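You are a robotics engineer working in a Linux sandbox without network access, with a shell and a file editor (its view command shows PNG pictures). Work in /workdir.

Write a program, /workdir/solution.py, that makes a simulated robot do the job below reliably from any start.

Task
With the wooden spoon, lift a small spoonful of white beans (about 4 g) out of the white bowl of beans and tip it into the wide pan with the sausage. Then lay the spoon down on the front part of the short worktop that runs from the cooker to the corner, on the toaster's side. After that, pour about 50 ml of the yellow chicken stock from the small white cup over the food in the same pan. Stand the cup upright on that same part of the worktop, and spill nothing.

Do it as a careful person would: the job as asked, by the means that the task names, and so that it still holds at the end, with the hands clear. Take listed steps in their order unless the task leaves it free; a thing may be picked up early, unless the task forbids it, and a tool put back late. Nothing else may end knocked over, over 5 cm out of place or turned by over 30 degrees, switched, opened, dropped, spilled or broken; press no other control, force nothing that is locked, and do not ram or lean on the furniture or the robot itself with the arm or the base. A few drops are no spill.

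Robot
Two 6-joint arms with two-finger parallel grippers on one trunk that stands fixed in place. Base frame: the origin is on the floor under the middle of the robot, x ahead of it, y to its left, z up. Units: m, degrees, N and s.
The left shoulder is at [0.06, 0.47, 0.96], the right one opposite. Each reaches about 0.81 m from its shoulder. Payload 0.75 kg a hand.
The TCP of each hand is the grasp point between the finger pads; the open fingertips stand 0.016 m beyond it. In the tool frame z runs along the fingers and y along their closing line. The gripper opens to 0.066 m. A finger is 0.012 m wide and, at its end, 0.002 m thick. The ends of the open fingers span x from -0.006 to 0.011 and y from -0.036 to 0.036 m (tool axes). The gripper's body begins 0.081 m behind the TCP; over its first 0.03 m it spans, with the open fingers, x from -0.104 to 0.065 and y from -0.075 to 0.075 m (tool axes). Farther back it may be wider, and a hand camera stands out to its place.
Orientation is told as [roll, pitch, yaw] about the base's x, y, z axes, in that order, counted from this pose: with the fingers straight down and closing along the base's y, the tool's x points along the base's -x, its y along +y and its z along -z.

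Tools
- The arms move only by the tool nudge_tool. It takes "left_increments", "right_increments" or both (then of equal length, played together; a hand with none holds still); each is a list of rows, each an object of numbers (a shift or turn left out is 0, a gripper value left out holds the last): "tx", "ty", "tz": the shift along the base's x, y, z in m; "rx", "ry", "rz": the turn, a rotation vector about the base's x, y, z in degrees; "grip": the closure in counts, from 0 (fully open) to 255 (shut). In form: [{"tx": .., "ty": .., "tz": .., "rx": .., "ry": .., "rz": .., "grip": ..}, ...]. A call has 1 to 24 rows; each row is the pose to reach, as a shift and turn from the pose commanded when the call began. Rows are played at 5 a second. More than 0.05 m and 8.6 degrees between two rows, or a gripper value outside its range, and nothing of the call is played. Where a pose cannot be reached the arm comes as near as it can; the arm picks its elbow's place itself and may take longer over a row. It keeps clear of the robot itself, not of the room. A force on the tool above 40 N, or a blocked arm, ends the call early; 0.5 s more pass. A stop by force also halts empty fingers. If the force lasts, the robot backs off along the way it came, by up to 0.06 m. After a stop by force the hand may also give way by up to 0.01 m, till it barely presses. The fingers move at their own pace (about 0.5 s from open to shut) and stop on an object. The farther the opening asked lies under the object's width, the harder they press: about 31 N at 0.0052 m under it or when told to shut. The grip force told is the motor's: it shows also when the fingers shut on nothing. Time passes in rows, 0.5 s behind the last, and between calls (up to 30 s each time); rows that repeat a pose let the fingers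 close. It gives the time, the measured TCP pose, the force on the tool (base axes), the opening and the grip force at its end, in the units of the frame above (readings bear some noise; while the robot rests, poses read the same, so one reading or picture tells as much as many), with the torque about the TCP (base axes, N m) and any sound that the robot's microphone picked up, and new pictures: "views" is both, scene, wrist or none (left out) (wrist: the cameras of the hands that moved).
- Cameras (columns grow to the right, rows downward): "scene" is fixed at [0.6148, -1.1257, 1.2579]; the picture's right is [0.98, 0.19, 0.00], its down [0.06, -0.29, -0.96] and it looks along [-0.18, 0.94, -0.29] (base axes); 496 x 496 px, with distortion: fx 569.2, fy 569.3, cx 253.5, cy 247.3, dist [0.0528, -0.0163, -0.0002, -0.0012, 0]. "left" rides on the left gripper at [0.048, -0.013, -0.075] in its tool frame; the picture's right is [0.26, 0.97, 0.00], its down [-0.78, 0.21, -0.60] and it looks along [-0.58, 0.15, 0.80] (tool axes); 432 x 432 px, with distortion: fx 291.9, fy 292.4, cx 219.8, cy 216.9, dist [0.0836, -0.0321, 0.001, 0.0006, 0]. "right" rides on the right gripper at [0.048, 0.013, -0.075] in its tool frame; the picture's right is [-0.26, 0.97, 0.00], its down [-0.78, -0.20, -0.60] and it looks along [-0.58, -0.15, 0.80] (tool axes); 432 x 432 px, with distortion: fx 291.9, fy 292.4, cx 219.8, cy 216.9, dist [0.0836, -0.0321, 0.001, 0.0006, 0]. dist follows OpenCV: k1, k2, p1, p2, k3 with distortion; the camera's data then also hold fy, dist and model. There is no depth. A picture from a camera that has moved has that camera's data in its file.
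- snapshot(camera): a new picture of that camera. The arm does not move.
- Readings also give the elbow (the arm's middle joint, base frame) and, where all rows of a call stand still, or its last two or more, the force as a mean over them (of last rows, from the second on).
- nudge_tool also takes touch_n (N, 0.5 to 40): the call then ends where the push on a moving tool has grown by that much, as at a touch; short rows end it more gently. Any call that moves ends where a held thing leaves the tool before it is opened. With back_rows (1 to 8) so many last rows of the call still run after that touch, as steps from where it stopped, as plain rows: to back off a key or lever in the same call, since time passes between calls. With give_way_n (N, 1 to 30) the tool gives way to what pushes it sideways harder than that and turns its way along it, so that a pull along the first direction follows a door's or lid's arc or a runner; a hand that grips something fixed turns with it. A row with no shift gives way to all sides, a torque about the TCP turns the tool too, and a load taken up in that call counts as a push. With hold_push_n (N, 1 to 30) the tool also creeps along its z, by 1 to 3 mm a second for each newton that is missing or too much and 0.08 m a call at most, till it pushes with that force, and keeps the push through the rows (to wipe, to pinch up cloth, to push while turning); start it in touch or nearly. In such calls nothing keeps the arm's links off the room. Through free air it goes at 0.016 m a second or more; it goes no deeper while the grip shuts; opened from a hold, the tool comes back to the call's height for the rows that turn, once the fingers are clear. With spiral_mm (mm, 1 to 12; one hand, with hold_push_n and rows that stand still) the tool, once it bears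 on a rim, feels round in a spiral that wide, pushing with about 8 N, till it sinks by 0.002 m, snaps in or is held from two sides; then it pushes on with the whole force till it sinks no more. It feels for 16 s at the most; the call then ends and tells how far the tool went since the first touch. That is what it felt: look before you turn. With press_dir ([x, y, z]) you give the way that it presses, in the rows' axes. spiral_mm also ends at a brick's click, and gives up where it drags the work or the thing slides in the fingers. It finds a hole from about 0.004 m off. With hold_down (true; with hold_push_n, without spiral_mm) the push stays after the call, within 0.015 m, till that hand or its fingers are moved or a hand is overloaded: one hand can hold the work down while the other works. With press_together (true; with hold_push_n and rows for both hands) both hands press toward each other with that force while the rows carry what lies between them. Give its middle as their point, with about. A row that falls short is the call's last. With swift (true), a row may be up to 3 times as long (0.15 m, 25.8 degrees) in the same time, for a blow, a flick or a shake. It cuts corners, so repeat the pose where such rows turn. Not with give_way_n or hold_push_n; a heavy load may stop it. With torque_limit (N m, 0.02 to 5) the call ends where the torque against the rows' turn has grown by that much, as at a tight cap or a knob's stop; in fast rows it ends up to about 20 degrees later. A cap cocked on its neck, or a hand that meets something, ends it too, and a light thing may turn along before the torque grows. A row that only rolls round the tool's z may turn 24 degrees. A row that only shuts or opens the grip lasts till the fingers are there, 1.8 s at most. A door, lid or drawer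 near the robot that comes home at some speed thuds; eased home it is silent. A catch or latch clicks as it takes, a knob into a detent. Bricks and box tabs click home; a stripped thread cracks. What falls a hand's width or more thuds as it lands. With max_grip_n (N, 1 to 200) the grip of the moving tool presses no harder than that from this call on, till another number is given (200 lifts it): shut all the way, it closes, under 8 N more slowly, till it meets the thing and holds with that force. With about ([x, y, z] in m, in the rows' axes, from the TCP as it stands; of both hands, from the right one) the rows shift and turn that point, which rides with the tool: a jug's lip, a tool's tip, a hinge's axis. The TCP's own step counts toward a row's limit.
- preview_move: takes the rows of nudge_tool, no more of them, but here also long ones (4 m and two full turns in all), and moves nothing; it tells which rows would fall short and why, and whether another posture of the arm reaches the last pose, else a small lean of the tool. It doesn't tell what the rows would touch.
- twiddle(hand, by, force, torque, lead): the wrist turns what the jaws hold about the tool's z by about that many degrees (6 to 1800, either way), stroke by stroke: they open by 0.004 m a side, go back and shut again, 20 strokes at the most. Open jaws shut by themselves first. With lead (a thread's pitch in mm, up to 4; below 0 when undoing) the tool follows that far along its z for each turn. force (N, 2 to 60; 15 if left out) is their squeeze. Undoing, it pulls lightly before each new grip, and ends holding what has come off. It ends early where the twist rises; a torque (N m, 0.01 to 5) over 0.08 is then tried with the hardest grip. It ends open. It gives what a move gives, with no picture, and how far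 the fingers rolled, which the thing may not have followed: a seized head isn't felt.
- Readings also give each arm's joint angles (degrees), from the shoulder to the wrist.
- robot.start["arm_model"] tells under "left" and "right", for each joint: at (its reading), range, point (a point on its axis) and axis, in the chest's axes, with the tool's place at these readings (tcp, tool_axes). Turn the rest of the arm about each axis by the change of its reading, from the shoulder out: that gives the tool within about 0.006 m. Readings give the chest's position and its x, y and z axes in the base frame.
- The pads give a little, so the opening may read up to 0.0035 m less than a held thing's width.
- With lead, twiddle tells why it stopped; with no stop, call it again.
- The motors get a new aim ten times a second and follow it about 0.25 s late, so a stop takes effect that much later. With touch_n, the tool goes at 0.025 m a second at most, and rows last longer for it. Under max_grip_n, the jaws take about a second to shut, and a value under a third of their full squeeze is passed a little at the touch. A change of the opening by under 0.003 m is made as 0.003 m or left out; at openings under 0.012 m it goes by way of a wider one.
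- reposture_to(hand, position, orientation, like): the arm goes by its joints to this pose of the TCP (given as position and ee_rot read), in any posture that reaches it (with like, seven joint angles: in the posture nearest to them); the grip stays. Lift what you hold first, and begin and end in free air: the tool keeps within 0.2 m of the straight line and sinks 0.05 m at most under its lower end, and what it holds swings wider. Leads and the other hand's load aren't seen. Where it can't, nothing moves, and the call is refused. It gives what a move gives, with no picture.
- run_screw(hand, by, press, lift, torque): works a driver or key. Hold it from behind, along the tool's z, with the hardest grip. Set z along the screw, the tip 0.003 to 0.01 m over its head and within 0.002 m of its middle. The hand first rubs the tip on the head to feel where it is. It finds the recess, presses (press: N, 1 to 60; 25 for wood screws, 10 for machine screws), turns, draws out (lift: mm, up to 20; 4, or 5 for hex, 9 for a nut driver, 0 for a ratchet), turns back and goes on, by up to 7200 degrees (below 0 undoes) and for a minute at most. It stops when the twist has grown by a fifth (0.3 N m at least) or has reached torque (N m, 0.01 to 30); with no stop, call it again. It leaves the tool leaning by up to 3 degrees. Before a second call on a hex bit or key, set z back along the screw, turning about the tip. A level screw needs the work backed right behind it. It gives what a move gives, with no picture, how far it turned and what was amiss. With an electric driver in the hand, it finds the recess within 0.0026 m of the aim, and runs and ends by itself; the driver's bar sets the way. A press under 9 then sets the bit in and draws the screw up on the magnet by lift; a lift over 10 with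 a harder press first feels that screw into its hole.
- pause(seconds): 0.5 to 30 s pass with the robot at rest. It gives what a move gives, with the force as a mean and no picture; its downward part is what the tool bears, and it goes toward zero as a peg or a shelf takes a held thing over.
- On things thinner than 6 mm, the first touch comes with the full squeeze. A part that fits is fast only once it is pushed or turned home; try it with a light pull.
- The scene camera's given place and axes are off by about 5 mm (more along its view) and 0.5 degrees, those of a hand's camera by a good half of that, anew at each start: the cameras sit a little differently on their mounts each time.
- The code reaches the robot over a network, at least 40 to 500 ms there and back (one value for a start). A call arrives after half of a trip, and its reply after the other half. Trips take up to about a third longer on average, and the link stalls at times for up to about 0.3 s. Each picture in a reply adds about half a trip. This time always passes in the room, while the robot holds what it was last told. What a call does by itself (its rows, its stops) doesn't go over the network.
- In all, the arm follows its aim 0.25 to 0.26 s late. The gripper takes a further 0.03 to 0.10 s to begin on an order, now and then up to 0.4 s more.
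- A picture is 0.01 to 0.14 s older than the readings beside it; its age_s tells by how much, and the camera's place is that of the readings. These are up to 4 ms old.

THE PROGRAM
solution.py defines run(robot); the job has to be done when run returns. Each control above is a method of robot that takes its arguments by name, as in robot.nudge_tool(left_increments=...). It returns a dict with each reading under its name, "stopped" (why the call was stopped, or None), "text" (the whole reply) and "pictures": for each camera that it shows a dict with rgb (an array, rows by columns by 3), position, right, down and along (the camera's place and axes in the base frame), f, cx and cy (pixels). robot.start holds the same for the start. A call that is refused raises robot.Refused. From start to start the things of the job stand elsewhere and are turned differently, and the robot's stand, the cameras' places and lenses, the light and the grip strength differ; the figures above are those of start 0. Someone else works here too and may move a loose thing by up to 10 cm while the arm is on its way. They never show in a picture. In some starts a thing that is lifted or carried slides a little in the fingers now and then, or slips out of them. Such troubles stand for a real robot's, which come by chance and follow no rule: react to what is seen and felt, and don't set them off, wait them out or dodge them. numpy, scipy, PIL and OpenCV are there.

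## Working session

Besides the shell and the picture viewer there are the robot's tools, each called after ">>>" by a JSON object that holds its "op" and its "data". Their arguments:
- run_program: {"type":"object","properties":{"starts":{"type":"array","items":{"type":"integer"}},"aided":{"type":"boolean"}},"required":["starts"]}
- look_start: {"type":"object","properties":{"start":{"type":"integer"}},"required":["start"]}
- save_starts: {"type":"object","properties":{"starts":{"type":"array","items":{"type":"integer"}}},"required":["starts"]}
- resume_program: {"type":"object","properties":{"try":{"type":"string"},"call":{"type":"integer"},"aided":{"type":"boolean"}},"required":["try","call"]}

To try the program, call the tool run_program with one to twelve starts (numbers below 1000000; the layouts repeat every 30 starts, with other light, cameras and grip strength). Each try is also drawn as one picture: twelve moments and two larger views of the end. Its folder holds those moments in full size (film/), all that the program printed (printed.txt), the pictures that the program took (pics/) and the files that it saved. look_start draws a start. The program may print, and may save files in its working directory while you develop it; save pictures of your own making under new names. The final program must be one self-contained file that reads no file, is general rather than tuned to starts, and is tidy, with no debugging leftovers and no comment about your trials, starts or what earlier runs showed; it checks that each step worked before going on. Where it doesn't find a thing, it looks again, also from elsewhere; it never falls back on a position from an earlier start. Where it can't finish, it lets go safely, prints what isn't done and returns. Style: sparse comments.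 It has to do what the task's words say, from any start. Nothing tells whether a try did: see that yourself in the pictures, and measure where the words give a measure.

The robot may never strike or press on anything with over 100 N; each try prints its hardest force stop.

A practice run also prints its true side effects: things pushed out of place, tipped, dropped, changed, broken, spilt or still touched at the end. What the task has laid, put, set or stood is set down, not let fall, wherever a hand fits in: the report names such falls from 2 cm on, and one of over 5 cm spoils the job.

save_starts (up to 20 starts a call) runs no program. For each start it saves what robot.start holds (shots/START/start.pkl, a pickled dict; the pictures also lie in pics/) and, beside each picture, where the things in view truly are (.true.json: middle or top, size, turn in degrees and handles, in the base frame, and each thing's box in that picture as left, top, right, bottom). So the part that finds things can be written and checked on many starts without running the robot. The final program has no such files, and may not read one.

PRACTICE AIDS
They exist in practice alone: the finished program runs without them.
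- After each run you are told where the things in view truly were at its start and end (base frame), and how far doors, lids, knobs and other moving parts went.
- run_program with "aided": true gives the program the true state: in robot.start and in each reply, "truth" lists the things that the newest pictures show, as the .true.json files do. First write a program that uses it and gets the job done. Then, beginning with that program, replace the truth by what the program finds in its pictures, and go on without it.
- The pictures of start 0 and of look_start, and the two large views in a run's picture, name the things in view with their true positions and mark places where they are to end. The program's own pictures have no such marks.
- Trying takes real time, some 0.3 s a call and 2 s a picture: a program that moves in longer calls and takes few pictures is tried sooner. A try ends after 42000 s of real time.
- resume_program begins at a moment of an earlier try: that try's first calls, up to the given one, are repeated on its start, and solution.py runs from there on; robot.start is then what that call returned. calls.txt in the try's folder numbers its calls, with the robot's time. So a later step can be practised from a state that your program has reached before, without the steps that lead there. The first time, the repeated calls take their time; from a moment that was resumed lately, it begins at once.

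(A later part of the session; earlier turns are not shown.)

```bash
cd /workdir && cat src/50_beans.py
```

```text
class Beans(Chore):
    """Spooning from the bowl."""

    WANTED = 4  # a bean weighs a gram
    LEVER, LEAN = 0.11, 20
    CARRY, RIM = 1.04, TOP + BOWL_HEIGHT
    TIP = head_rim(0.0)
    SHAPE = np.vstack([head_rim(np.radians(np.arange(0, 360, 30))), [0, 0, -0.008],
                       box(np.linspace(HEAD_LENGTH / 2 - SPOON_LENGTH, -0.04, 18), (-0.005, 0.005), -0.005)])

    def __init__(self, cook):
        super().__init__(cook)
        self.seat = self.level = None
        self.load, self.served, self.steepest, self.askew = 0, 0, 46, False

    def holding(self, point, heading, pitch=0, roll=0, part=np.zeros(3), seat=None):
        """The hand's pose that puts this part of the spoon at the point."""
        at, axes = seat_pose(self.seat if seat is None else seat)
        R = turn(Z, heading) @ turn(Y, pitch) @ turn(X, roll)
        return point - R @ part - R @ axes.T @ at, R @ axes.T

    def points(self, pose):
        return placed(pose, np.vstack([hand_shape(0.012), placed(seat_pose(self.seat), self.SHAPE)]))

    def gauge(self):
        """Find the bowl and how high the beans lie in it."""
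        arm, room = self.arm, self.room
        for aside in (55, -40, 30):
            first = self.cook.watch('bowl')
            arm.swing(arm.gaze(room.bowl + Z * 0.05, radial(room.bowl) + aside, 0.2, -3))
            self.level = bean_level([first, arm.look()], room.bowl)
            if self.level is not None:
                return
        raise Trouble('the beans are not to be seen')

    def plan_pinch(self):
        """The seat and the opening with which the fingers have room round the lying handle."""
        head, way = self.room.spoon
        skip = ['spoon', 'bowl'] if head[2] > self.RIM else ['spoon']
        seats = [np.array([lever, 0, 0.01, 0, 0, roll]) for lever in np.arange(0.07, 0.175, 0.01) for roll in range(-30, 31, 10)]
        seats.sort(key=lambda seat: abs(seat[0] - self.LEVER) + abs(seat[5]) / 450)
        for margin, tried in ((0.012, 5), (0.006, 25), (0.002, None)):
            for seat, opening in product(seats[:tried], (0.04, 0.024)):
                grip = self.holding(head - Z * 0.006, bearing(way), seat=seat)
                if (self.room.sunk(placed(grip, hand_shape(opening)), margin, skip) <= 0
                        and self.arm.model.reaches(grip, raised(grip, 0.11), spare=0)):
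                    note('pinch', margin, seat, opening)  #D
                    return seat, opening
        raise Trouble('there is no room for the fingers at the spoon')

    def close_in(self):
        """Bring the open fingers round the handle, looking on the way; tells whether the spoon stayed put."""
        arm, room = self.arm, self.room
        self.seat, opening = self.plan_pinch()
        for height in (0.11, 0.07, 0.025):
            head, way = room.spoon
            if height < 0.07 and opening < 0.04:
                arm.set_grip(counts_for(opening))
            pose = self.holding(head + Z * (height - 0.006), bearing(way))
            arm.swing(pose, grip=counts_for(0.04)) if height > 0.1 else arm.go(pose)
            arm.settle(0.003, 1)
            picture = arm.look()
            found, shift = find_spoon(picture, self.cook.tint), handle_shift(picture, self.cook.tint, head, way)
            tag('spoon'); note('spoon', height, found and found[0] - head, shift)  #D
            if found is None and shift is None:
                return False
            room.spoon = found or (head + shift, way)
            if np.linalg.norm(room.spoon[0] - head) > 0.01:
                return False
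        grip = self.holding(room.spoon[0] - Z * 0.006, bearing(room.spoon[1]))
        arm.go(raised(grip, 0.008), step=0.012)
        arm.settle(0.0015, 2)
        arm.go(grip, step=0.004, free=False)
        return True

    def take(self):
        """Pinch the lying handle and lift the spoon."""
        arm, room = self.arm, self.room
        for _ in range(5):
            self.cook.watch('spoon')
            if self.close_in():
                opening = arm.width
                if 0.006 < arm.set_grip(SHUT) < 0.014:
                    (p, R), across, room.spoon = raised(arm.goal, 0.01), np.cross(Z, room.spoon[1]), None
                    arm.holds, self.load = self, 0
                    free = ((p + across * d, R) for d in (0, 0.01, -0.01, 0.02, -0.02))
                    p, R = next((pose for pose in free if self.fits([pose], 0.008)), (p, R))
                    arm.go((p, R), (at_height(p, self.CARRY + 0.015), R), step=0.015)
                    self.check_seat(True)
                    return
                arm.set_grip(counts_for(opening))
            arm.rise()
        raise Trouble('the spoon could not be gripped')

    def check_seat(self, anew=False, picture=None):
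        """Look how the spoon sits in the fingers; tells whether it has slid."""
        seat, seen = fit_seat(picture or self.arm.look(), self.cook.tint, self.seat)
        tag('seat', seat=self.seat, bowl=self.room.bowl, pan=self.room.pan, at=traceback.extract_stack()[-2].name); note('seat', anew, seat, seen, self.arm.width); true_tip(self, seat)  #D
        self.askew = seen < 0.5 or abs(seat[5] - self.seat[5]) > (16 if anew or picture else 25) or self.arm.width < 0.0045
        slid = seen >= 0.5 and (anew or (np.abs(seat - self.seat)[2:4] > [0.003, 2.5]).any())
        if slid:
            self.seat = np.r_[self.seat[:2], seat[2:4], self.seat[4:]]
        return slid

    def sits_well(self, within=8):
        lever, _, depth, lean, _, roll = self.seat
        return (not self.askew and self.arm.width > 0.0053 and depth < 0.005
                and (lever, roll) == (self.LEVER, 0) and abs(lean - self.LEAN) < within)

    def sight_bowl(self):
        """Look past the spoon's handle whether the bowl is still in its place, else find it from higher up."""
        arm, room = self.arm, self.room
        for distance in (0.19, 0.26, 0.28, 0.3, 0.26, 0.3):
            ways = product((0, -10, -20, -30)[:1 if self.load else 4], (0, 0.03, 0.06), (70, 55, 40, 85, 20, 0))
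            views = ((room.bowl + Z * BOWL_HEIGHT - X * back, self.holding(Z, heading, pitch)[1]) for pitch, back, heading in ways)
            poses = ((target - R @ arm.sight(distance, 0.15), R) for target, R in views)
            self.carry(next((pose for pose in poses if self.fits([pose], 0.012)), arm.goal))
            picture = arm.look()
            found, seen = fit_china(picture, room.bowl, BOWL_SHAPE, 0.012)
            tag('bowl', bowl=room.bowl); note('bowl', distance, found - room.bowl, seen)  #D
            found = found if seen > 0.25 else find_bowl(picture, self.cook.tint, 0.3)
            if found is not None:
                moved, room.bowl = apart(found, room.bowl), found
                if moved < 0.005:
                    self.check_seat(picture=picture)
                    return
        raise Trouble('the bowl is not to be seen')

    def plan_rest(self, seat):
        """Where the spoon can lie across the bowl's rim: the middle of its head, and its heading."""
        bowl = self.room.bowl
        for margin in (0.02, 0.012, 0.006, 0.002):
            for heading, aside in product(sorted(range(-130, 141, 5), key=lambda h: abs(h - 65)), (0.005, 0.015, 0.03)):
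                head = at_height(bowl + level(heading) * 0.12 + level(heading + 90) * aside * np.sign(heading), self.RIM + 0.007)
                poses = [self.holding(head + Z * h, heading, seat=s) for h in (0, 0.035) for s in (self.seat, seat)]
                if self.fits(poses[:1], margin, ['bowl']) and self.arm.model.reaches(*poses):
                    note('rest', margin, heading, aside)  #D
                    return head, heading
        raise Trouble('there is no room to rest the spoon on the bowl')

    def reseat(self):
        """Rest the spoon across the bowl and take its handle deep between the fingers."""
        arm = self.arm
        seat = np.array([self.LEVER, 0, 0.001, self.LEAN, 0, 0])
        head, heading = self.plan_rest(seat)
        self.carry(self.holding(head + Z * 0.035, heading))
        self.check_seat()
        arm.go(self.holding(head + Z * 0.008, heading), step=0.015)
        arm.settle(0.0015, 2)
        arm.go(self.holding(head, heading), step=0.004, free=False)
        arm.set_grip(200)
        if abs(self.seat[0] - self.LEVER) > 0.005 or self.seat[5]:
            arm.set_grip(175)
        self.seat = seat
        arm.go(self.holding(head - Z * 0.002, heading), step=0.006, degrees=4)
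        arm.settle(0.0015, 2)
        arm.set_grip(SHUT)
        arm.go(self.holding(head + Z * 0.035, heading), step=0.012)
        self.check_seat(True)

    def dig(self, heading, keys):
        """Poses for the spoon's tip at so far past the bowl's middle, so high and so steep."""
        return [self.holding(at_height(self.room.bowl + level(heading) * u, z), heading, min(pitch, self.steepest),
                             part=self.TIP) for u, z, pitch in keys]

    def stroke(self, size):
        """The tip slides in along the spoon's own line, since a push from the side turns it in the fingers."""
        top, low = self.level, max(self.level - 0.013 - 0.002 * size, TOP + 0.014)
        under, end = top - low - 0.021, min(0.034 + 0.004 * size, 0.038)
        return ((-0.027, top + 0.014, 46), (under, (top + 2 * low) / 3 + 0.003, 42), ((under + end) / 2, low, 36),
                (end, low + 0.003, 31), (end + 0.002, top, 21), (end, top + 0.025, 10), (end, self.RIM + 0.02, 3))

    def rocking(self, heading):
        spot = at_height(self.room.bowl - level(heading) * 0.005, self.RIM + 0.022)
        return [self.holding(spot, heading, 5, roll) for roll in (10, -10, 0)]

    def over_bowl(self, heading):
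        return self.holding(at_height(self.room.bowl, self.CARRY - 0.01), heading)

    def hover(self):
        """Bring the level spoon over the bowl, in a heading that leaves room for the work there; tells that heading."""
        keys = (*self.stroke(6), (0.01, self.RIM - 0.004, 34))
        for margin, self.steepest in ((0.02, 46), (0.008, 46), (0.004, 42), (0.001, 38), (-0.004, 35)):
            for heading in sorted(range(-120, 131, 5), key=lambda h: abs(h - 60)):
                if self.fits([*self.dig(heading, keys), *self.rocking(heading), self.over_bowl(heading)], margin, ['bowl']):
                    note('HOVER', margin, self.steepest, heading)  #D
                    self.carry(self.over_bowl(heading))
                    return heading
        raise Trouble('there is no room to spoon from the bowl')

    def scoop(self, heading, size):
        arm, keys = self.arm, self.stroke(size)
        arm.go(*self.dig(heading, keys[:1]), step=0.015, degrees=5)
        if self.check_seat():
            arm.go(*self.dig(heading, keys[:1]))
        arm.settle(0.0015, 2)
        self.load = self.WANTED
        arm.go(*self.dig(heading, keys[1:]), step=0.005, degrees=2.5, free=False)
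        self.check_seat()

    def shed(self, heading, pitch):
        """Rock and dip the spoon over the bowl, so that loose beans fall back."""
        rocking = [pose for pose in self.rocking(heading) if self.arm.model.reaches(pose, spare=-2)]
        self.arm.go(*rocking, *self.dig(heading, [(0.02, self.RIM + 0.01, pitch / 2)]), step=0.012, degrees=5)
        dips = self.dig(heading, [(0.01, self.RIM - 0.004, dip) for dip in np.arange(pitch, pitch / 2, -2)])
        self.arm.go(*[next((dip for dip in dips if self.arm.model.reaches(dip, spare=-2)), dips[-1])] * 3, step=0.01, degrees=3)
        self.arm.go(*self.dig(heading, [(0.03, self.RIM + 0.02, 0)]), self.over_bowl(heading), step=0.012, degrees=5)
        if self.check_seat():
            self.arm.go(self.over_bowl(heading), step=0.012, degrees=5)

    def empty(self):
        """Turn the spoon over in the bowl, so that all beans on it run back."""
        if not self.load:
            return
        heading = self.hover()
        for margin, (pitch, roll), side in product((0.012, 0.004), ((50, 55), (35, 65), (60, 35), (62, 0), (50, 0)), (1, -1)):
            poses = [self.holding(at_height(self.room.bowl, self.CARRY - 0.01 - 0.03 * s) - level(heading) * 0.012 * s,
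                                  heading, pitch * s, side * roll * s) for s in np.linspace(0, 1, 7)]
            if self.fits(poses, margin, ['bowl']):
                note('EMPTY', margin, pitch, side * roll)  #D
                self.arm.go(*poses, poses[-1], degrees=5)
                self.arm.go(*poses[::-1], degrees=8)
                self.load = 0
                return
        raise Trouble('there is no room to empty the spoon')

    def station(self):
        """The place over the pan, as near its middle as the level spoon gets, where the beans are counted."""
        out = radial(self.room.pan)
        for back in np.arange(0.02, 0.2, 0.01):
            spot = at_height(self.room.pan - level(out) * back, self.CARRY)
            if self.arm.model.reaches(self.holding(spot, out), spare=3):
                return spot
        raise Trouble('the pan is out of reach')

    def plan_tip(self, station):
        """Poses that turn the spoon over, low above the food."""
        pan, plans = self.room.pan, []
        out, shares = radial(pan), np.linspace(0.125, 1, 8)
        for aside, pitch, side in product((0, 20, 40), (0, 15, 30), (1, -1)):
            for back in np.arange(0, 0.111, 0.01):
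                way = at_height(pan - level(out) * back, 0.97) - station
                poses = [self.holding(station + way * s, out - side * aside * s, pitch * s, side * 70 * s) for s in shares]
                poses = [raised(pose, max(0, self.room.sunk(self.points(pose), 0.018))) for pose in poses]
                heads = np.array([placed(pose, seat_pose(self.seat)[0]) for pose in poses[3:]])
                if self.arm.model.reaches(*poses) and apart(heads, pan).max() < 0.125:
                    plans.append((heads[:, 2].mean() + 0.5 * apart(heads, pan).mean() + 0.0002 * aside, poses))
                    plans[-1] += ((aside, pitch, side, back, heads[:, 2].mean()),)  #D
                    break
        if not plans:
            raise Trouble('the pan is out of reach')
        note('TIP', np.round(min(plans, key=lambda plan: plan[0])[2], 2).tolist())  #D
        return min(plans, key=lambda plan: plan[0])[1]

    def overlook(self, spot):
        """The left hand's pose for a view down on the spoon's head."""
        for lean in range(45, 75, 5):
            R = aim(radial(spot, 'left'), lean) @ turn(Z, 140)
            pose = at_height(spot, self.CARRY) - R @ self.helper.sight(0.25, 0.6), R
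            if self.helper.model.reaches(pose):
                return pose
        raise Trouble('no view of the spoon is in reach')

    def to_station(self):
        spot = self.station()
        self.carry(self.holding(spot, radial(spot)))

    def count(self):
        """Hold the spoon over the pan and count its beans with the left hand's camera."""
        for aside in (0, 0.03, -0.03):
            self.helper.swing(self.overlook(self.station() + X * aside))
            self.to_station()
            at, axes = seat_pose(self.seat)
            dish = find_dish(self.helper.look(), placed(self.arm.pose, at), self.arm.pose[1] @ axes)
            tag('count', D=0.001, S=0, head=placed(self.arm.pose, at), R=self.arm.pose[1] @ axes, pan=self.room.pan)  #D
            if dish is not None:
                self.load = round(count_beans(dish))
                return
        raise Trouble('the beans on the spoon are not to be seen')

    def mend_grip(self):
        """Seat the spoon anew; where it has rolled or is not made out, lay it down and pick it up first."""
        self.empty()
        if self.askew:
            note('RESET')  #D
            self.set_down()
            self.take()
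            self.sight_bowl()
        self.reseat()

    def fill(self):
        """Spoon till the load is right; a load that is a little too large gets one steeper dip first."""
        size, scoops, trim = 0, 0, False
        for _ in range(40):
            self.sight_bowl()
            trim = not trim and 0 < self.load - self.WANTED <= 2 and self.sits_well(12)
            if not trim and not self.sits_well():
                self.mend_grip()
            elif not trim and self.load > 1:
                self.empty()
            heading = self.hover()
            if not trim:
                self.scoop(heading, size)
            if self.sits_well(14):
                self.shed(heading, 35 if trim else 30)
            if not self.sits_well(14):
                self.empty()
                continue
            self.count()
            note('COUNT', not trim, round(size * 10), 35 if trim else 30, self.load)  #D
            scoops += not trim
            if abs(self.load - self.WANTED) <= (0 if scoops < 9 else 1 if scoops < 20 else 2):
                return
            if not trim:
                size = np.clip(size + np.clip((self.WANTED + 0.5 - self.load) / 3, -1, 1), -3, 6)
        raise Trouble('no spoonful of the right size could be had')

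    def tip(self):
        """Turn the spoon over in the pan, and again if beans are seen to stay on it."""
        full = self.load
        for _ in range(2):
            while self.cook.pan_moved():
                self.to_station()
            start, poses = self.arm.goal, self.plan_tip(self.station())
            self.served = full
            self.arm.go(*poses, *poses[-1:] * 3, step=0.015, degrees=5)
            self.load = 0
            self.arm.go(*poses[::-1], start, degrees=8)
            self.count()
            self.served = max(0, full - self.load)
            if not self.load:
                return
        if self.load > 1:
            raise Trouble('beans stay on the spoon')

    def serve(self):
        """Bring a spoonful of beans from the bowl into the pan."""
        if self.served:
            return
        if self.arm.holds is None:
            self.gauge()
            self.take()
        self.fill()
        self.tip()

    def put_away(self):
        """Lay the spoon down, and look that it lies on the worktop's front part."""
        for _ in range(3):
            if self.arm.holds:
                self.set_down()
            self.cook.locate('spoon')
            head, way = self.room.spoon
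            note('LAID', head, way)  #D
            if head[2] < self.RIM and self.room.on_front(head + way * (HEAD_LENGTH - SPOON_LENGTH) / 2):
                return
            self.take()
        raise Trouble('the spoon does not lie in its place')

    def set_down(self):
        """Lay the spoon on a free spot of the worktop's front part."""
        arm, room = self.arm, self.room
        self.empty()
        self.check_seat()
        spots = Grid(room.front + 0.045, room.front + 0.23, room.side - 0.41, room.side - 0.165, 0.015).points(TOP + 0.008)
        spots = sorted(spots.reshape(-1, 3), key=lambda s: apart(s, np.array([room.front + 0.06, room.side - 0.28, 0])))
        for margin, heading, spot in product((0.025, 0.012, 0.005, 0.001), (90, 80, 100, 65), spots):
            head = spot + level(heading) * (SPOON_LENGTH - HEAD_LENGTH) / 2
            pose = self.holding(head, heading)
            if (self.fits([pose, raised(pose, self.CARRY - TOP)], margin) and self.points(pose)[:, 0].min() > room.front - 0.03
                    and room.sunk(placed(pose, hand_shape(0.024)), margin / 2) <= 0):
                break
        else:
            raise Trouble('there is no room for the spoon on the worktop')
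        self.carry(self.holding(at_height(head, self.CARRY), heading))
        arm.go(self.holding(head + Z * 0.04, heading), step=0.02)
        self.check_seat()
        pose = self.holding(head, heading)
        pose = raised(pose, TOP - placed(pose, hand_shape(0.01))[:, 2].min())
        arm.go(raised(pose, 0.008), step=0.012)
        arm.settle(0.0015, 2)
        arm.go(pose, step=0.004, free=False)
        arm.let_go(counts_for(0.024))
        arm.holds, room.spoon = None, (at_height(head, TOP + HEAD_HEIGHT), level(heading))
        arm.go(raised(pose, 0.12), step=0.02)
```

```bash
cd /workdir && cat src/10_core.py src/20_find.py
```

```text
"""Spoon beans into the pan, pour stock over them, and put spoon and cup back on the worktop.

The right arm does the work. It first calibrates its joints on the worktop's speckle, so that
everything after is measured by its camera and planned in one consistent frame. The left hand's
camera counts the beans on the spoon and keeps an eye on the pan.
"""
from itertools import product

import cv2
import numpy as np
from scipy.ndimage import binary_fill_holes, map_coordinates
from scipy.optimize import brentq, least_squares
from scipy.spatial.transform import Rotation

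X, Y, Z = np.eye(3)
DOWN = np.diag([-1.0, 1.0, -1.0])

SHOULDER = {'right': np.array([0.06, -0.47, 0.96]), 'left': np.array([0.06, 0.47, 0.96])}
UPPER_ARM, CRANK, FOREARM, HAND = 0.3059, 11.31, 0.3, 0.2
# Narrower than the joints' ranges: a stretched elbow reads false forces and a straight wrist flips.
JOINT_LOW = np.array([-172, -100, 48, -120, 16, -168.0])
JOINT_HIGH = np.array([172, 68, 170, 120, 122, 168.0])

TOP = 0.914


class Trouble(Exception):
    """A step did not work."""


class Lost(Trouble):
    """The held thing left the fingers."""


def unit(v):
    v = np.asarray(v, float)
    return v / np.linalg.norm(v, axis=-1, keepdims=True)


def spin(rotvec):
    return cv2.Rodrigues(np.radians(np.asarray(rotvec, float)))[0]


def turn(axis, degrees):
    return spin(degrees * np.asarray(axis))


def rotvec(R):
    return Rotation.from_matrix(R).as_rotvec(degrees=True)


def level(heading):
    return np.array([np.cos(np.radians(heading)), np.sin(np.radians(heading)), 0.0])


def bearing(v):
    return np.degrees(np.arctan2(v[1], v[0]))


def apart(a, b):
    return np.linalg.norm((a - b)[..., :2], axis=-1)


def at_height(p, z):
    return np.array([p[0], p[1], z])


def aim(heading, lean=0.0, roll=0.0):
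    """Tool axes with the camera facing the heading and the fingers leaning that way."""
    return turn(Z, heading) @ turn(X, roll) @ turn(Y, -lean) @ DOWN


def ring(centre, radius, n=72, ahead=0.0):
    t = np.arange(n) * 2 * np.pi / n + ahead
    return centre + radius * np.stack([np.cos(t), np.sin(t), 0 * t], 1)


# ---------------------------------------------------------------- kinematics

def forward(side, q):
    upper = turn(Z, q[0]) @ turn(Y, q[1])
    fore = upper @ turn(Y, q[2])
    R = fore @ Rotation.from_euler('ZYZ', q[3:], degrees=True).as_matrix()
    return SHOULDER[side] + upper @ turn(Y, CRANK) @ Z * UPPER_ARM + fore @ Z * FOREARM + R @ Z * HAND, R


def inverse(side, p, R):
    w = p - R[:, 2] * HAND - SHOULDER[side]
    c = np.clip((w @ w - UPPER_ARM ** 2 - FOREARM ** 2) / (2 * UPPER_ARM * FOREARM), -1, 1)
    bend = np.arccos(c)
    rise = np.arctan2(np.hypot(w[0], w[1]), w[2]) - np.arctan2(FOREARM * np.sin(bend), UPPER_ARM + FOREARM * c)
    q = [bearing(w), np.degrees(rise) - CRANK, np.degrees(bend) + CRANK]
    M = (turn(Z, q[0]) @ turn(Y, q[1] + q[2])).T @ R
    return np.r_[q, np.degrees([np.arctan2(M[1, 2], M[0, 2]), np.arccos(np.clip(M[2, 2], -1, 1)),
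                                np.arctan2(M[2, 1], -M[2, 0])])]


class Model:
    """How the hand and its camera truly lie against the motors' readings."""

    # joints 2 to 6 (degrees), camera tilt (degrees), tool shift and height of the stand (m)
    SPREAD = np.array([0.6, 0.8, 3.0, 1.2, 3.0, 0.3, 0.3, 0.004, 0.003, 0.005, 0.008])

    def __init__(self, side, x=np.zeros(11), camera_shift=np.zeros(3)):
        self.side, self.x, self.camera_shift = side, x, camera_shift
        self.offsets, self.camera_tilt = np.r_[0, x[:5]], spin([x[5], x[6], 0])
        self.tool_shift, self.lift = x[7:10], x[10] * Z

    def true(self, p, R):
        p, R = forward(self.side, inverse(self.side, p, R) + self.offsets)
        return p + R @ self.tool_shift + self.lift, R

    def joints(self, p, R):
        return inverse(self.side, p - R @ self.tool_shift - self.lift, R) - self.offsets

    def reaches(self, *poses, spare=2.0):
        joints = (self.joints(*pose) for pose in poses)
        return all((q > JOINT_LOW + spare).all() and (q < JOINT_HIGH - spare).all() for q in joints)


def read_pose(reply, side):
    R = Rotation.from_euler('xyz', reply[side + '_ee_rot'], degrees=True).as_matrix() @ DOWN
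    return np.array(reply[side + '_position'], float), R


# ---------------------------------------------------------------- pictures

class Picture:
    """A picture of a hand's camera, placed in the room by the model."""

    def __init__(self, reply, model):
        self.lens = lens = reply['pictures'][model.side]
        self.rgb = np.asarray(lens['rgb'], np.float32)
        self.read = p, R = read_pose(reply, model.side)
        self.width = reply[model.side + '_width']
        axes = Rotation.from_matrix(np.array([lens['right'], lens['down'], lens['along']]).T).as_matrix()
        self.mount = R.T @ (np.asarray(lens['position']) - p), R.T @ axes
        self.place(model)

    def place(self, model, slip=np.zeros(6)):
        p, R = model.true(*self.read)
        self.hand = p, R = p + slip[:3], spin(slip[3:]) @ R
        self.eye = p + R @ (self.mount[0] + model.camera_shift)
        self.axes = R @ model.camera_tilt @ self.mount[1]

    def from_tool(self, points):
        return self.hand[0] + np.asarray(points) @ self.hand[1].T

    def to_tool(self, points):
        return (np.asarray(points) - self.hand[0]) @ self.hand[1]

    def project(self, points):
        v = (np.asarray(points) - self.eye) @ self.axes
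        depth = np.maximum(v[..., 2], 1e-4)
        x, y = v[..., 0] / depth, v[..., 1] / depth
        k1, k2, p1, p2 = self.lens['dist'][:4]
        r2 = np.minimum(x * x + y * y, 2.0)
        g = 1 + k1 * r2 + k2 * r2 * r2
        u = self.lens['f'] * (x * g + 2 * p1 * x * y + p2 * (r2 + 2 * x * x)) + self.lens['cx']
        w = self.lens['fy'] * (y * g + p1 * (r2 + 2 * y * y) + 2 * p2 * x * y) + self.lens['cy']
        return np.clip(np.stack([u, w], -1), -5000, 5000)

    def rays(self, pixels):
        lens = self.lens
        K = np.array([[lens['f'], 0, lens['cx']], [0, lens['fy'], lens['cy']], [0, 0, 1.0]])
        xy = cv2.undistortPoints(np.asarray(pixels, float).reshape(-1, 1, 2), K, np.asarray(lens['dist'], float))
        return np.c_[xy[:, 0], np.ones(len(xy))] @ self.axes.T

    def on_plane(self, pixels, z):
        rays = self.rays(pixels)
        return self.eye + rays * ((z - self.eye[2]) / np.minimum(rays[:, 2], -1e-3))[:, None]

    def sample(self, image, points):
        return cv2.remap(np.asarray(image, np.float32), self.project(points).astype(np.float32), None, cv2.INTER_LINEAR)

    def colours(self, tint, blur=0.8):
        """Brightness, redness and yellowness, the last two as log ratios against the worktop's tint."""
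        r, g, b = np.moveaxis(cv2.GaussianBlur(self.rgb, (0, 0), blur) + 6, 2, 0)
        return (r + g + b) / 3 - 6, np.log(r / g) - tint[0], np.log(g / b) - tint[1]

    def tint(self):
        light, red, yellow = self.colours((0, 0))
        bright = light > 0.6 * np.percentile(light, 95)
        return np.array([np.median(red[bright]), np.median(yellow[bright])])


class Grid:
    """A level raster over the room; rows run along y and columns along x."""

    def __init__(self, x0, x1, y0, y1, step):
        self.origin, self.step = np.array([x0, y0]), step
        self.xy = np.stack(np.meshgrid(np.arange(x0, x1, step), np.arange(y0, y1, step)), -1)

    def points(self, z):
        return np.dstack([self.xy, np.full(self.xy.shape[:2], z)])

    def place(self, cells, z):
        xy = self.origin + self.step * np.asarray(cells, float)
        return np.concatenate([xy, np.full(xy.shape[:-1] + (1,), z)], -1)


def shrink(mask, n):
    return cv2.erode(mask.astype(np.uint8), cv2.getStructuringElement(cv2.MORPH_ELLIPSE, (n, n))) > 0


def grow(mask, n):
    return cv2.dilate(mask.astype(np.uint8), cv2.getStructuringElement(cv2.MORPH_ELLIPSE, (n, n))) > 0


def blobs(mask, least):
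    """Masks of the connected parts with at least so many cells, the largest first."""
    n, labels, stats, _ = cv2.connectedComponentsWithStats(mask.astype(np.uint8))
    order = sorted(range(1, n), key=lambda i: -stats[i, cv2.CC_STAT_AREA])
    return [labels == i for i in order if stats[i, cv2.CC_STAT_AREA] >= least]


def cells(mask):
    return np.argwhere(mask)[:, ::-1].astype(float)


def contrast(image, on, ahead, reach, aside=0):
    """For rows of outline pixels: by how much the image is higher on the left of their way."""
    way = unit(ahead - on + 1e-9)
    leftward = np.stack([way[..., 1], -way[..., 0]], -1)
    left, right = (cv2.remap(image, (on + by * leftward).astype(np.float32), None, cv2.INTER_LINEAR,
                             borderValue=np.nan) for by in (aside + reach, aside - reach))
    return np.nan_to_num(left - right)


def lattice(middle, spans, counts):
    return middle + np.stack(np.meshgrid(*map(np.linspace, np.negative(spans), spans, counts)), -1).reshape(-1, len(spans))


def fit_outline(image, outline, x, spread, reaches, least, usable=None, signed=True):
    """Adjust x till outline(x) lies on the image's edges.

    outline(x) gives pixels on the edge and pixels a little farther along it, with the higher values on the
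    left of that way. Returns x and, for each point, whether an edge of at least that slope was met there.
    """
    start = x = np.asarray(x, float)
    for reach in reaches:
        on, ahead = outline(x)
        way = unit(ahead - on + 1e-9)
        normal = np.stack([way[:, 1], -way[:, 0]], 1)
        steps = np.arange(-reach, reach + 0.01, 0.25)
        probes = on[:, None] + steps[:, None] * normal[:, None]
        slope = 4 * np.gradient(map_coordinates(image, [probes[..., 1], probes[..., 0]], order=1, cval=np.nan), axis=1)
        slope = cv2.GaussianBlur(np.nan_to_num(slope), (7, 1), 1.5)
        slope = slope if signed else np.abs(slope)
        best = (slope * (1 - 0.4 * (steps / reach) ** 2)).argmax(1)
        found = on + steps[best, None] * normal
        good = (slope[np.arange(len(on)), best] > least) & (best > 0) & (best < len(steps) - 1)
        if usable is not None:
            good &= map_coordinates(usable.astype(np.uint8), [found[:, 1], found[:, 0]], order=0) > 0

        def misses(v):
            return ((outline(v)[0] - found) * normal).sum(1)

        def misfit(v, soft=max(0.5, reach / 4 * (reach > 5))):
            miss = misses(v)[good] / soft
            return np.r_[soft * np.sign(miss) * np.sqrt(np.log1p(miss ** 2)), 0.5 * (v - start) / spread]

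        x = least_squares(misfit, x, x_scale=spread).x
    return x, good & (np.abs(misses(x)) < 1.2)


# ---------------------------------------------------------------- calibration

WORKTOP = Grid(0.22, 0.78, -0.85, -0.05, 0.00125)
PATCH = 13


def stone(picture, tint):
    light, red, yellow = picture.colours(tint, 1.0)
    return shrink(grow((light > 45) & (np.abs(red) < 0.08) & (np.abs(yellow) < 0.12), 5), 9)


def speckle(picture, tint):
    """The worktop's texture as seen from straight above, and where it is visible."""
    points = WORKTOP.points(TOP)
    sight = points - picture.eye
    near = (sight ** 2).sum(2) / np.abs(sight[..., 2]) < 0.9
    seen = ((picture.sample(stone(picture, tint), points) > 0.99) & near).astype(np.float32)
    texture = picture.sample(np.log(picture.rgb.mean(2) + 6), points)
    texture -= cv2.GaussianBlur(texture * seen, (0, 0), 6) / (cv2.GaussianBlur(seen, (0, 0), 6) + 1e-6)
    return cv2.GaussianBlur(texture * seen, (0, 0), 0.9) * seen, seen


def match_speckle(a, b, reach):
    """Cells of two speckle maps that show the same spot."""
    size, edge = 2 * PATCH + 1, PATCH + reach
    both = (cv2.blur(a[1], (size, size)) > 0.85) & (cv2.blur(b[1], (size, size)) > (0.85 if reach < 10 else 0.3))
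    pairs = []
    for row in range(edge, both.shape[0] - edge, 11):
        for col in range(edge, both.shape[1] - edge, 11):
            if not both[row, col]:
                continue
            score = cv2.matchTemplate(b[0][row - edge:row + edge + 1, col - edge:col + edge + 1],
                                      a[0][row - PATCH:row + PATCH + 1, col - PATCH:col + PATCH + 1],
                                      cv2.TM_CCOEFF_NORMED)
            _, peak, _, (i, j) = cv2.minMaxLoc(score)
            if peak > 0.55 and 0 < i < 2 * reach and 0 < j < 2 * reach:
                fine = [0.5 * (lo - hi) / (lo - 2 * peak + hi - 1e-9) for lo, hi in
                        ((score[j, i - 1], score[j, i + 1]), (score[j - 1, i], score[j + 1, i]))]
                pairs.append((col, row, col + i - reach + fine[0], row + j - reach + fine[1]))
    pairs = np.array(pairs, float).reshape(-1, 4)
    if len(pairs) < 14:
        return pairs[:0]
    _, agree = cv2.findHomography(pairs[:, :2], pairs[:, 2:], cv2.RANSAC, 1.5 if reach > 10 else 0.7)
    return pairs[agree[:, 0] > 0] if agree is not None and agree.sum() >= 14 else pairs[:0]


def calibrate_joints(pictures, tint, model):
    """Fit the model so that all pictures agree on the worktop; also tells how many pictures took part."""
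    spread = np.r_[Model.SPREAD, np.tile([0.0004] * 3 + [0.08] * 3, len(pictures))]
    x = np.r_[model.x, np.zeros(6 * len(pictures))] / spread

    def place_all(v):
        placed = Model(model.side, (v * spread)[:11], model.camera_shift)
        for picture, slip in zip(pictures, (v * spread)[11:].reshape(-1, 6)):
            picture.place(placed, slip)
        return placed

    for reach in (36, 8, 4):
        place_all(x)
        maps = [speckle(picture, tint) for picture in pictures]
        links = []
        for i in range(len(pictures)):
            for j in range(max(0, i - 2) if reach > 10 else 0, i):
                pairs = match_speckle(maps[i], maps[j], reach)
                if len(pairs):
                    pairs = pairs[::len(pairs) // 40 + 1]
                    links.append([(k, (WORKTOP.place(c, TOP) - pictures[k].eye) @ pictures[k].axes)
                                  for k, c in ((i, pairs[:, :2]), (j, pairs[:, 2:]))])
        if not links:
            return model, 0

        def spots(k, rays):
            rays = rays @ pictures[k].axes.T
            return pictures[k].eye[:2] + rays[:, :2] * (TOP - pictures[k].eye[2]) / rays[:, 2:]

        def misfit(v):
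            place_all(v)
            gaps = np.concatenate([(spots(*a) - spots(*b)).ravel() for a, b in links]) / 0.0004
            return np.r_[gaps / (1 + gaps ** 2 / 4) ** 0.25, v]

        x = least_squares(misfit, x, max_nfev=12).x
    return place_all(x), len({k for link in links for k, _ in link})


def calibrate_fingers(pictures, model):
    """Find the camera's place against the open fingertips, which stay dark in every picture."""
    picture = pictures[-1]
    image = np.mean([np.minimum(p.rgb.mean(2), 100) for p in pictures], 0)
    image = cv2.GaussianBlur(image.astype(np.float32), (0, 0), 0.8)
    half = picture.width / 2 - 0.0005
    corners = np.array([[0.011, half + 0.0125, 0.005], [0.011, half, 0.016], [0.001, half, 0.016],
                        [-0.0048, half, -0.010]])
    t = np.linspace(0.15, 0.85, 10)[:, None]
    sides = [(a, b) for c in (corners[::-1], corners * [1, -1, 1]) for a, b in zip(c, c[1:])]
    on, ahead = (np.vstack([a + (b - a) * (t + d) for a, b in sides]) for d in (0, 0.01))

    def outline(shift):
        return picture.project(picture.from_tool(on - shift)), picture.project(picture.from_tool(ahead - shift))

    shift, good = fit_outline(image, outline, np.zeros(3), np.full(3, 0.004), (22, 10, 4, 3), 3.0)
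    note('fingers', np.round(shift * 1000, 1), good.mean())  #D
    if good.mean() < 0.5:
        return model
    x = model.x.copy()
    x[7:10] -= shift
    return Model(model.side, x, model.camera_shift + shift)


# ---------------------------------------------------------------- finding things

SPOON_LENGTH, HEAD_LENGTH, HEAD_WIDTH = 0.326, 0.075, 0.0516
HANDLE_HEIGHT, HEAD_HEIGHT = 0.007, 0.011
CUP_RADIUS, CUP_HEIGHT = 0.0248, 0.072
BOWL_RADIUS, BOWL_HEIGHT = 0.074, 0.072
PAN_RADIUS, PAN_RIM, FOOD_TOP = 0.157, 0.99, 0.944
CUP_SHAPE = ((0.0243, 0.0725), (CUP_RADIUS, 0.071), (0.024, 0.008), (0.021, 0.001))
BOWL_SHAPE = ((BOWL_RADIUS, 0.071), (0.071, 0.052), (0.065, 0.034), (0.053, 0.016))

COUNTER = Grid(0.2, 0.76, -0.8, -0.04, 0.001)
HOB = Grid(0.25, 0.85, -0.2, 0.4, 0.003)


def wood(picture, tint):
    light, red, yellow = picture.colours(tint)
    return (light > 30) & (red > 0.1) & (red < 0.42) & (yellow > 0.06) & (yellow < 0.65)


def stock(picture, tint):
    light, red, yellow = picture.colours(tint)
    return (light > 35) & (yellow > 0.6) & (yellow > 2.8 * red)


def find_edges(pictures, tint):
    """The worktop's front edge (x) and its edge at the cooker (y), or None."""
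    seen = np.max([picture.sample(stone(picture, tint), COUNTER.points(TOP)) for picture in pictures], 0) > 0.9
    for top in blobs(shrink(seen, 21), 20000)[:1]:
        x, y = COUNTER.xy[top].T
        front = np.percentile(x[(y > -0.55) & (y < -0.25)], 0.5) - 0.013
        ends = [y[np.abs(x - front - deep) < 0.01].max(initial=-1) for deep in np.arange(0.02, 0.25, 0.02)]
        return front, np.median(ends) + 0.012
    return None


def find_spoon(picture, tint):
    """The middle of the spoon's head and the level way from handle to head, on the worktop or the bowl, or None."""
    for rest in (TOP, TOP + BOWL_HEIGHT):
        z = rest + HANDLE_HEIGHT
        for blob in blobs(picture.sample(wood(picture, tint), COUNTER.points(z)) > 0.5, 3000)[:4]:
            head = blobs(grow(shrink(binary_fill_holes(blob), 27), 27), 2300)
            if not head or head[0].sum() > 4000:
                continue
            handle = cells(blob & ~grow(head[0], 15))
            if len(handle) < 600:
                continue
            *way, x, y = cv2.fitLine(handle.astype(np.float32), cv2.DIST_HUBER, 0, 0.01, 0.01).ravel()
            straight = np.abs((handle - [x, y]) @ [way[1], -way[0]]) < 10
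            anchor, way = COUNTER.place([x, y], z), np.r_[way, 0.0]
            middle = picture.on_plane(picture.project(COUNTER.place(cells(head[0]).mean(0), z)), rest + HEAD_HEIGHT)[0]
            way *= np.sign((middle - anchor) @ way)
            if straight.sum() > 600 and abs((middle - anchor) @ np.cross(Z, way)) < 0.008:
                return at_height(anchor + way * ((middle - anchor) @ way), rest + HEAD_HEIGHT), way
    return None


def handle_shift(picture, tint, head, way):
    """How far to the side the lying spoon's handle is found, or None if it is not about in its place."""
    across = np.cross(Z, way)
    strip = Grid(HEAD_LENGTH / 2 - SPOON_LENGTH, -0.05, -0.016, 0.016, 0.0005)
    points = head - Z * (HEAD_HEIGHT - HANDLE_HEIGHT) + strip.xy @ [way, across]
    mask = picture.sample(wood(picture, tint), points)
    width = mask.sum(0) * strip.step
    whole = (width > 0.007) & (width < 0.016) & (mask[0] + mask[-1] == 0)
    marks = head + box((-0.052, -0.048, -0.02, -0.015), (-0.012, 0.012), 0)[:, :2].reshape(2, 4, 2) @ [way, across]
    neck, dish = np.split(picture.sample(wood(picture, tint), marks), 2, 1)
    if whole.sum() * strip.step < 0.03 or neck.mean() > 0.4 or dish.mean() < 0.4:
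        return None
    return across * np.median(np.average(strip.xy[:, whole, 1], 0, mask[:, whole]))


def silhouette(picture, foot, shape):
    """The points that outline an upright round thing, counted from its foot, and points just ahead of them."""
    on = np.vstack([ring(Z * h, r) for r, h in shape])
    hull = on[cv2.convexHull(picture.project(foot + on).astype(np.float32), returnPoints=False)[::-1, 0]]
    hull = np.vstack([hull, hull[:1]])
    run = np.r_[0, np.cumsum(np.linalg.norm(np.diff(picture.project(foot + hull), axis=0), axis=1))]
    along = np.linspace(0, run[-1], 90, endpoint=False)
    return [np.stack([np.interp(along + d, run, c) for c in hull.T], 1) for d in (0, 0.5)]


def fit_china(picture, guess, shape, search):
    """Where a white round thing stands near the guess, and the share of its outline that was seen."""
    image = np.log(cv2.GaussianBlur(picture.rgb[..., 2], (0, 0), 0.7) + 10)
    lit = shrink(picture.rgb.mean(2) > 0.3 * np.percentile(picture.rgb.mean(2), 90), 3)
    foot = at_height(guess, TOP)
    on, ahead = silhouette(picture, foot, shape)
    places = Grid(-search, search, -search, search, 0.0015).points(0).reshape(-1, 1, 3) + foot
    edges = contrast(image, picture.project(places + on), picture.project(places + ahead), 1.5)
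    foot = places[np.clip(edges, -0.1, 0.3).mean(1).argmax(), 0]
    on, ahead = silhouette(picture, foot, shape)

    def outline(v):
        return [picture.project(v[:3] + points * [v[3], v[3], 1]) for points in (on, ahead)]

    v, good = fit_outline(image, outline, [*foot, 1], np.array([0.01, 0.01, 0.0002, 0.005]), (4, 3), 0.04, lit)
    return at_height(v, TOP), good.mean()


def find_cup(picture, tint):
    """The middle of the cup's foot, or None."""
    mask = picture.sample(stock(picture, tint), COUNTER.points(TOP + 0.05)) > 0.5
    fits = [fit_china(picture, COUNTER.place(cells(blob).mean(0), TOP), CUP_SHAPE, 0.03)
            for blob in blobs(shrink(mask, 5), 60)[:6]]
    foot, seen = max(fits, key=lambda fit: fit[1], default=(None, 0))
    return foot if seen > 0.5 else None


def find_bowl(picture, tint, least=0.45):
    """The middle of the bowl's foot, or None."""
    light, red, yellow = picture.colours(tint, 1.5)
    points = COUNTER.points(TOP + BOWL_HEIGHT - 0.01)[::3, ::3]
    bright = light > 0.55 * np.percentile(light, 95)
    china = picture.sample(bright & (yellow < -0.07), points)
    beans = picture.sample(bright & (yellow > 0.04) & (yellow < 0.35) & (red > -0.02) & (red < 0.12), points)
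    radius = 0.003 * np.hypot(*np.mgrid[-26:27, -26:27])
    wall, middle = ((radius > 0.06) & (radius < 0.075)).astype(np.float32), (radius < 0.035).astype(np.float32)
    score = (cv2.filter2D(china, -1, wall / wall.sum(), borderType=cv2.BORDER_CONSTANT)
             * (0.3 + cv2.filter2D(beans, -1, middle / middle.sum(), borderType=cv2.BORDER_CONSTANT)))
    foot, seen = fit_china(picture, points.reshape(-1, 3)[score.argmax()], BOWL_SHAPE, 0.03)
    return foot if seen > least and score.max() > least / 3 else None


def find_pan(picture, tint):
    """The middle of the food in the pan, found by the rim that runs round the sausage, or None."""
    light, red, yellow = picture.colours(tint)
    meat = (light > 45) & (red > 0.13) & (red < 0.55) & (yellow < 0.2)
    image = np.log(light + 10)

    def outline(v):
        return [picture.project(ring(v[..., None, :], PAN_RADIUS, 90, ahead)) for ahead in (0, 0.01)]

    for blob in blobs(shrink(grow(picture.sample(meat, HOB.points(FOOD_TOP)) > 0.5, 9), 13), 1200)[:2]:
        places = lattice(HOB.place(cells(blob).mean(0), PAN_RIM), (0.09, 0.09, 0), (73, 73, 1))
        place = places[np.clip(contrast(image, *outline(places), 2), -0.8, 0.6).sum(1).argmax()]
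        place, good = fit_outline(image, outline, place, np.array([0.01, 0.01, 0.0005]), (4, 3), 0.04)
        note('rim', place, good.mean())  #D
        if good.mean() > 0.3:
            return at_height(place, FOOD_TOP)
    return None


def food_shift(before, now, pan):
    """How far the food has clearly moved between two pictures from one place."""
    views = [picture.sample(picture.rgb[..., 0], pan + Grid(-r, r, -r, r, 0.002).points(0))
             for picture, r in ((now, 0.2), (before, 0.09))]
    score = cv2.matchTemplate(*(v - cv2.GaussianBlur(v, (0, 0), 5) for v in views), cv2.TM_CCORR_NORMED)
    _, best, _, cell = cv2.minMaxLoc(score)
    note('food', round(best, 2), round(score[50:61, 50:61].max(), 2), np.array(cell) - 55)  #D
    return np.r_[np.array(cell) - 55, 0] * 0.002 * (best > max(0.3, 1.3 * score[50:61, 50:61].max()))


def bean_level(pictures, bowl):
    """The height at which two views of the beans agree best."""
    disc = Grid(-0.04, 0.04, -0.04, 0.04, 0.0008)
    inside = np.linalg.norm(disc.xy, axis=2) < 0.04
    heights = np.arange(TOP + 0.015, TOP + BOWL_HEIGHT, 0.001)
    logs = [np.log(cv2.GaussianBlur(picture.rgb.mean(2), (0, 0), 0.8) + 6) for picture in pictures]
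    scores = []
    for z in heights:
        views = [picture.sample(image, disc.points(z) + at_height(bowl, 0)) for picture, image in zip(pictures, logs)]
        scores.append(np.corrcoef([(v - cv2.GaussianBlur(v, (0, 0), 10))[inside] for v in views])[0, 1])
    note('bean level', heights[np.argmax(scores)], np.max(scores))  #D
    return heights[np.argmax(scores)] if np.max(scores) > 0.3 else None
```

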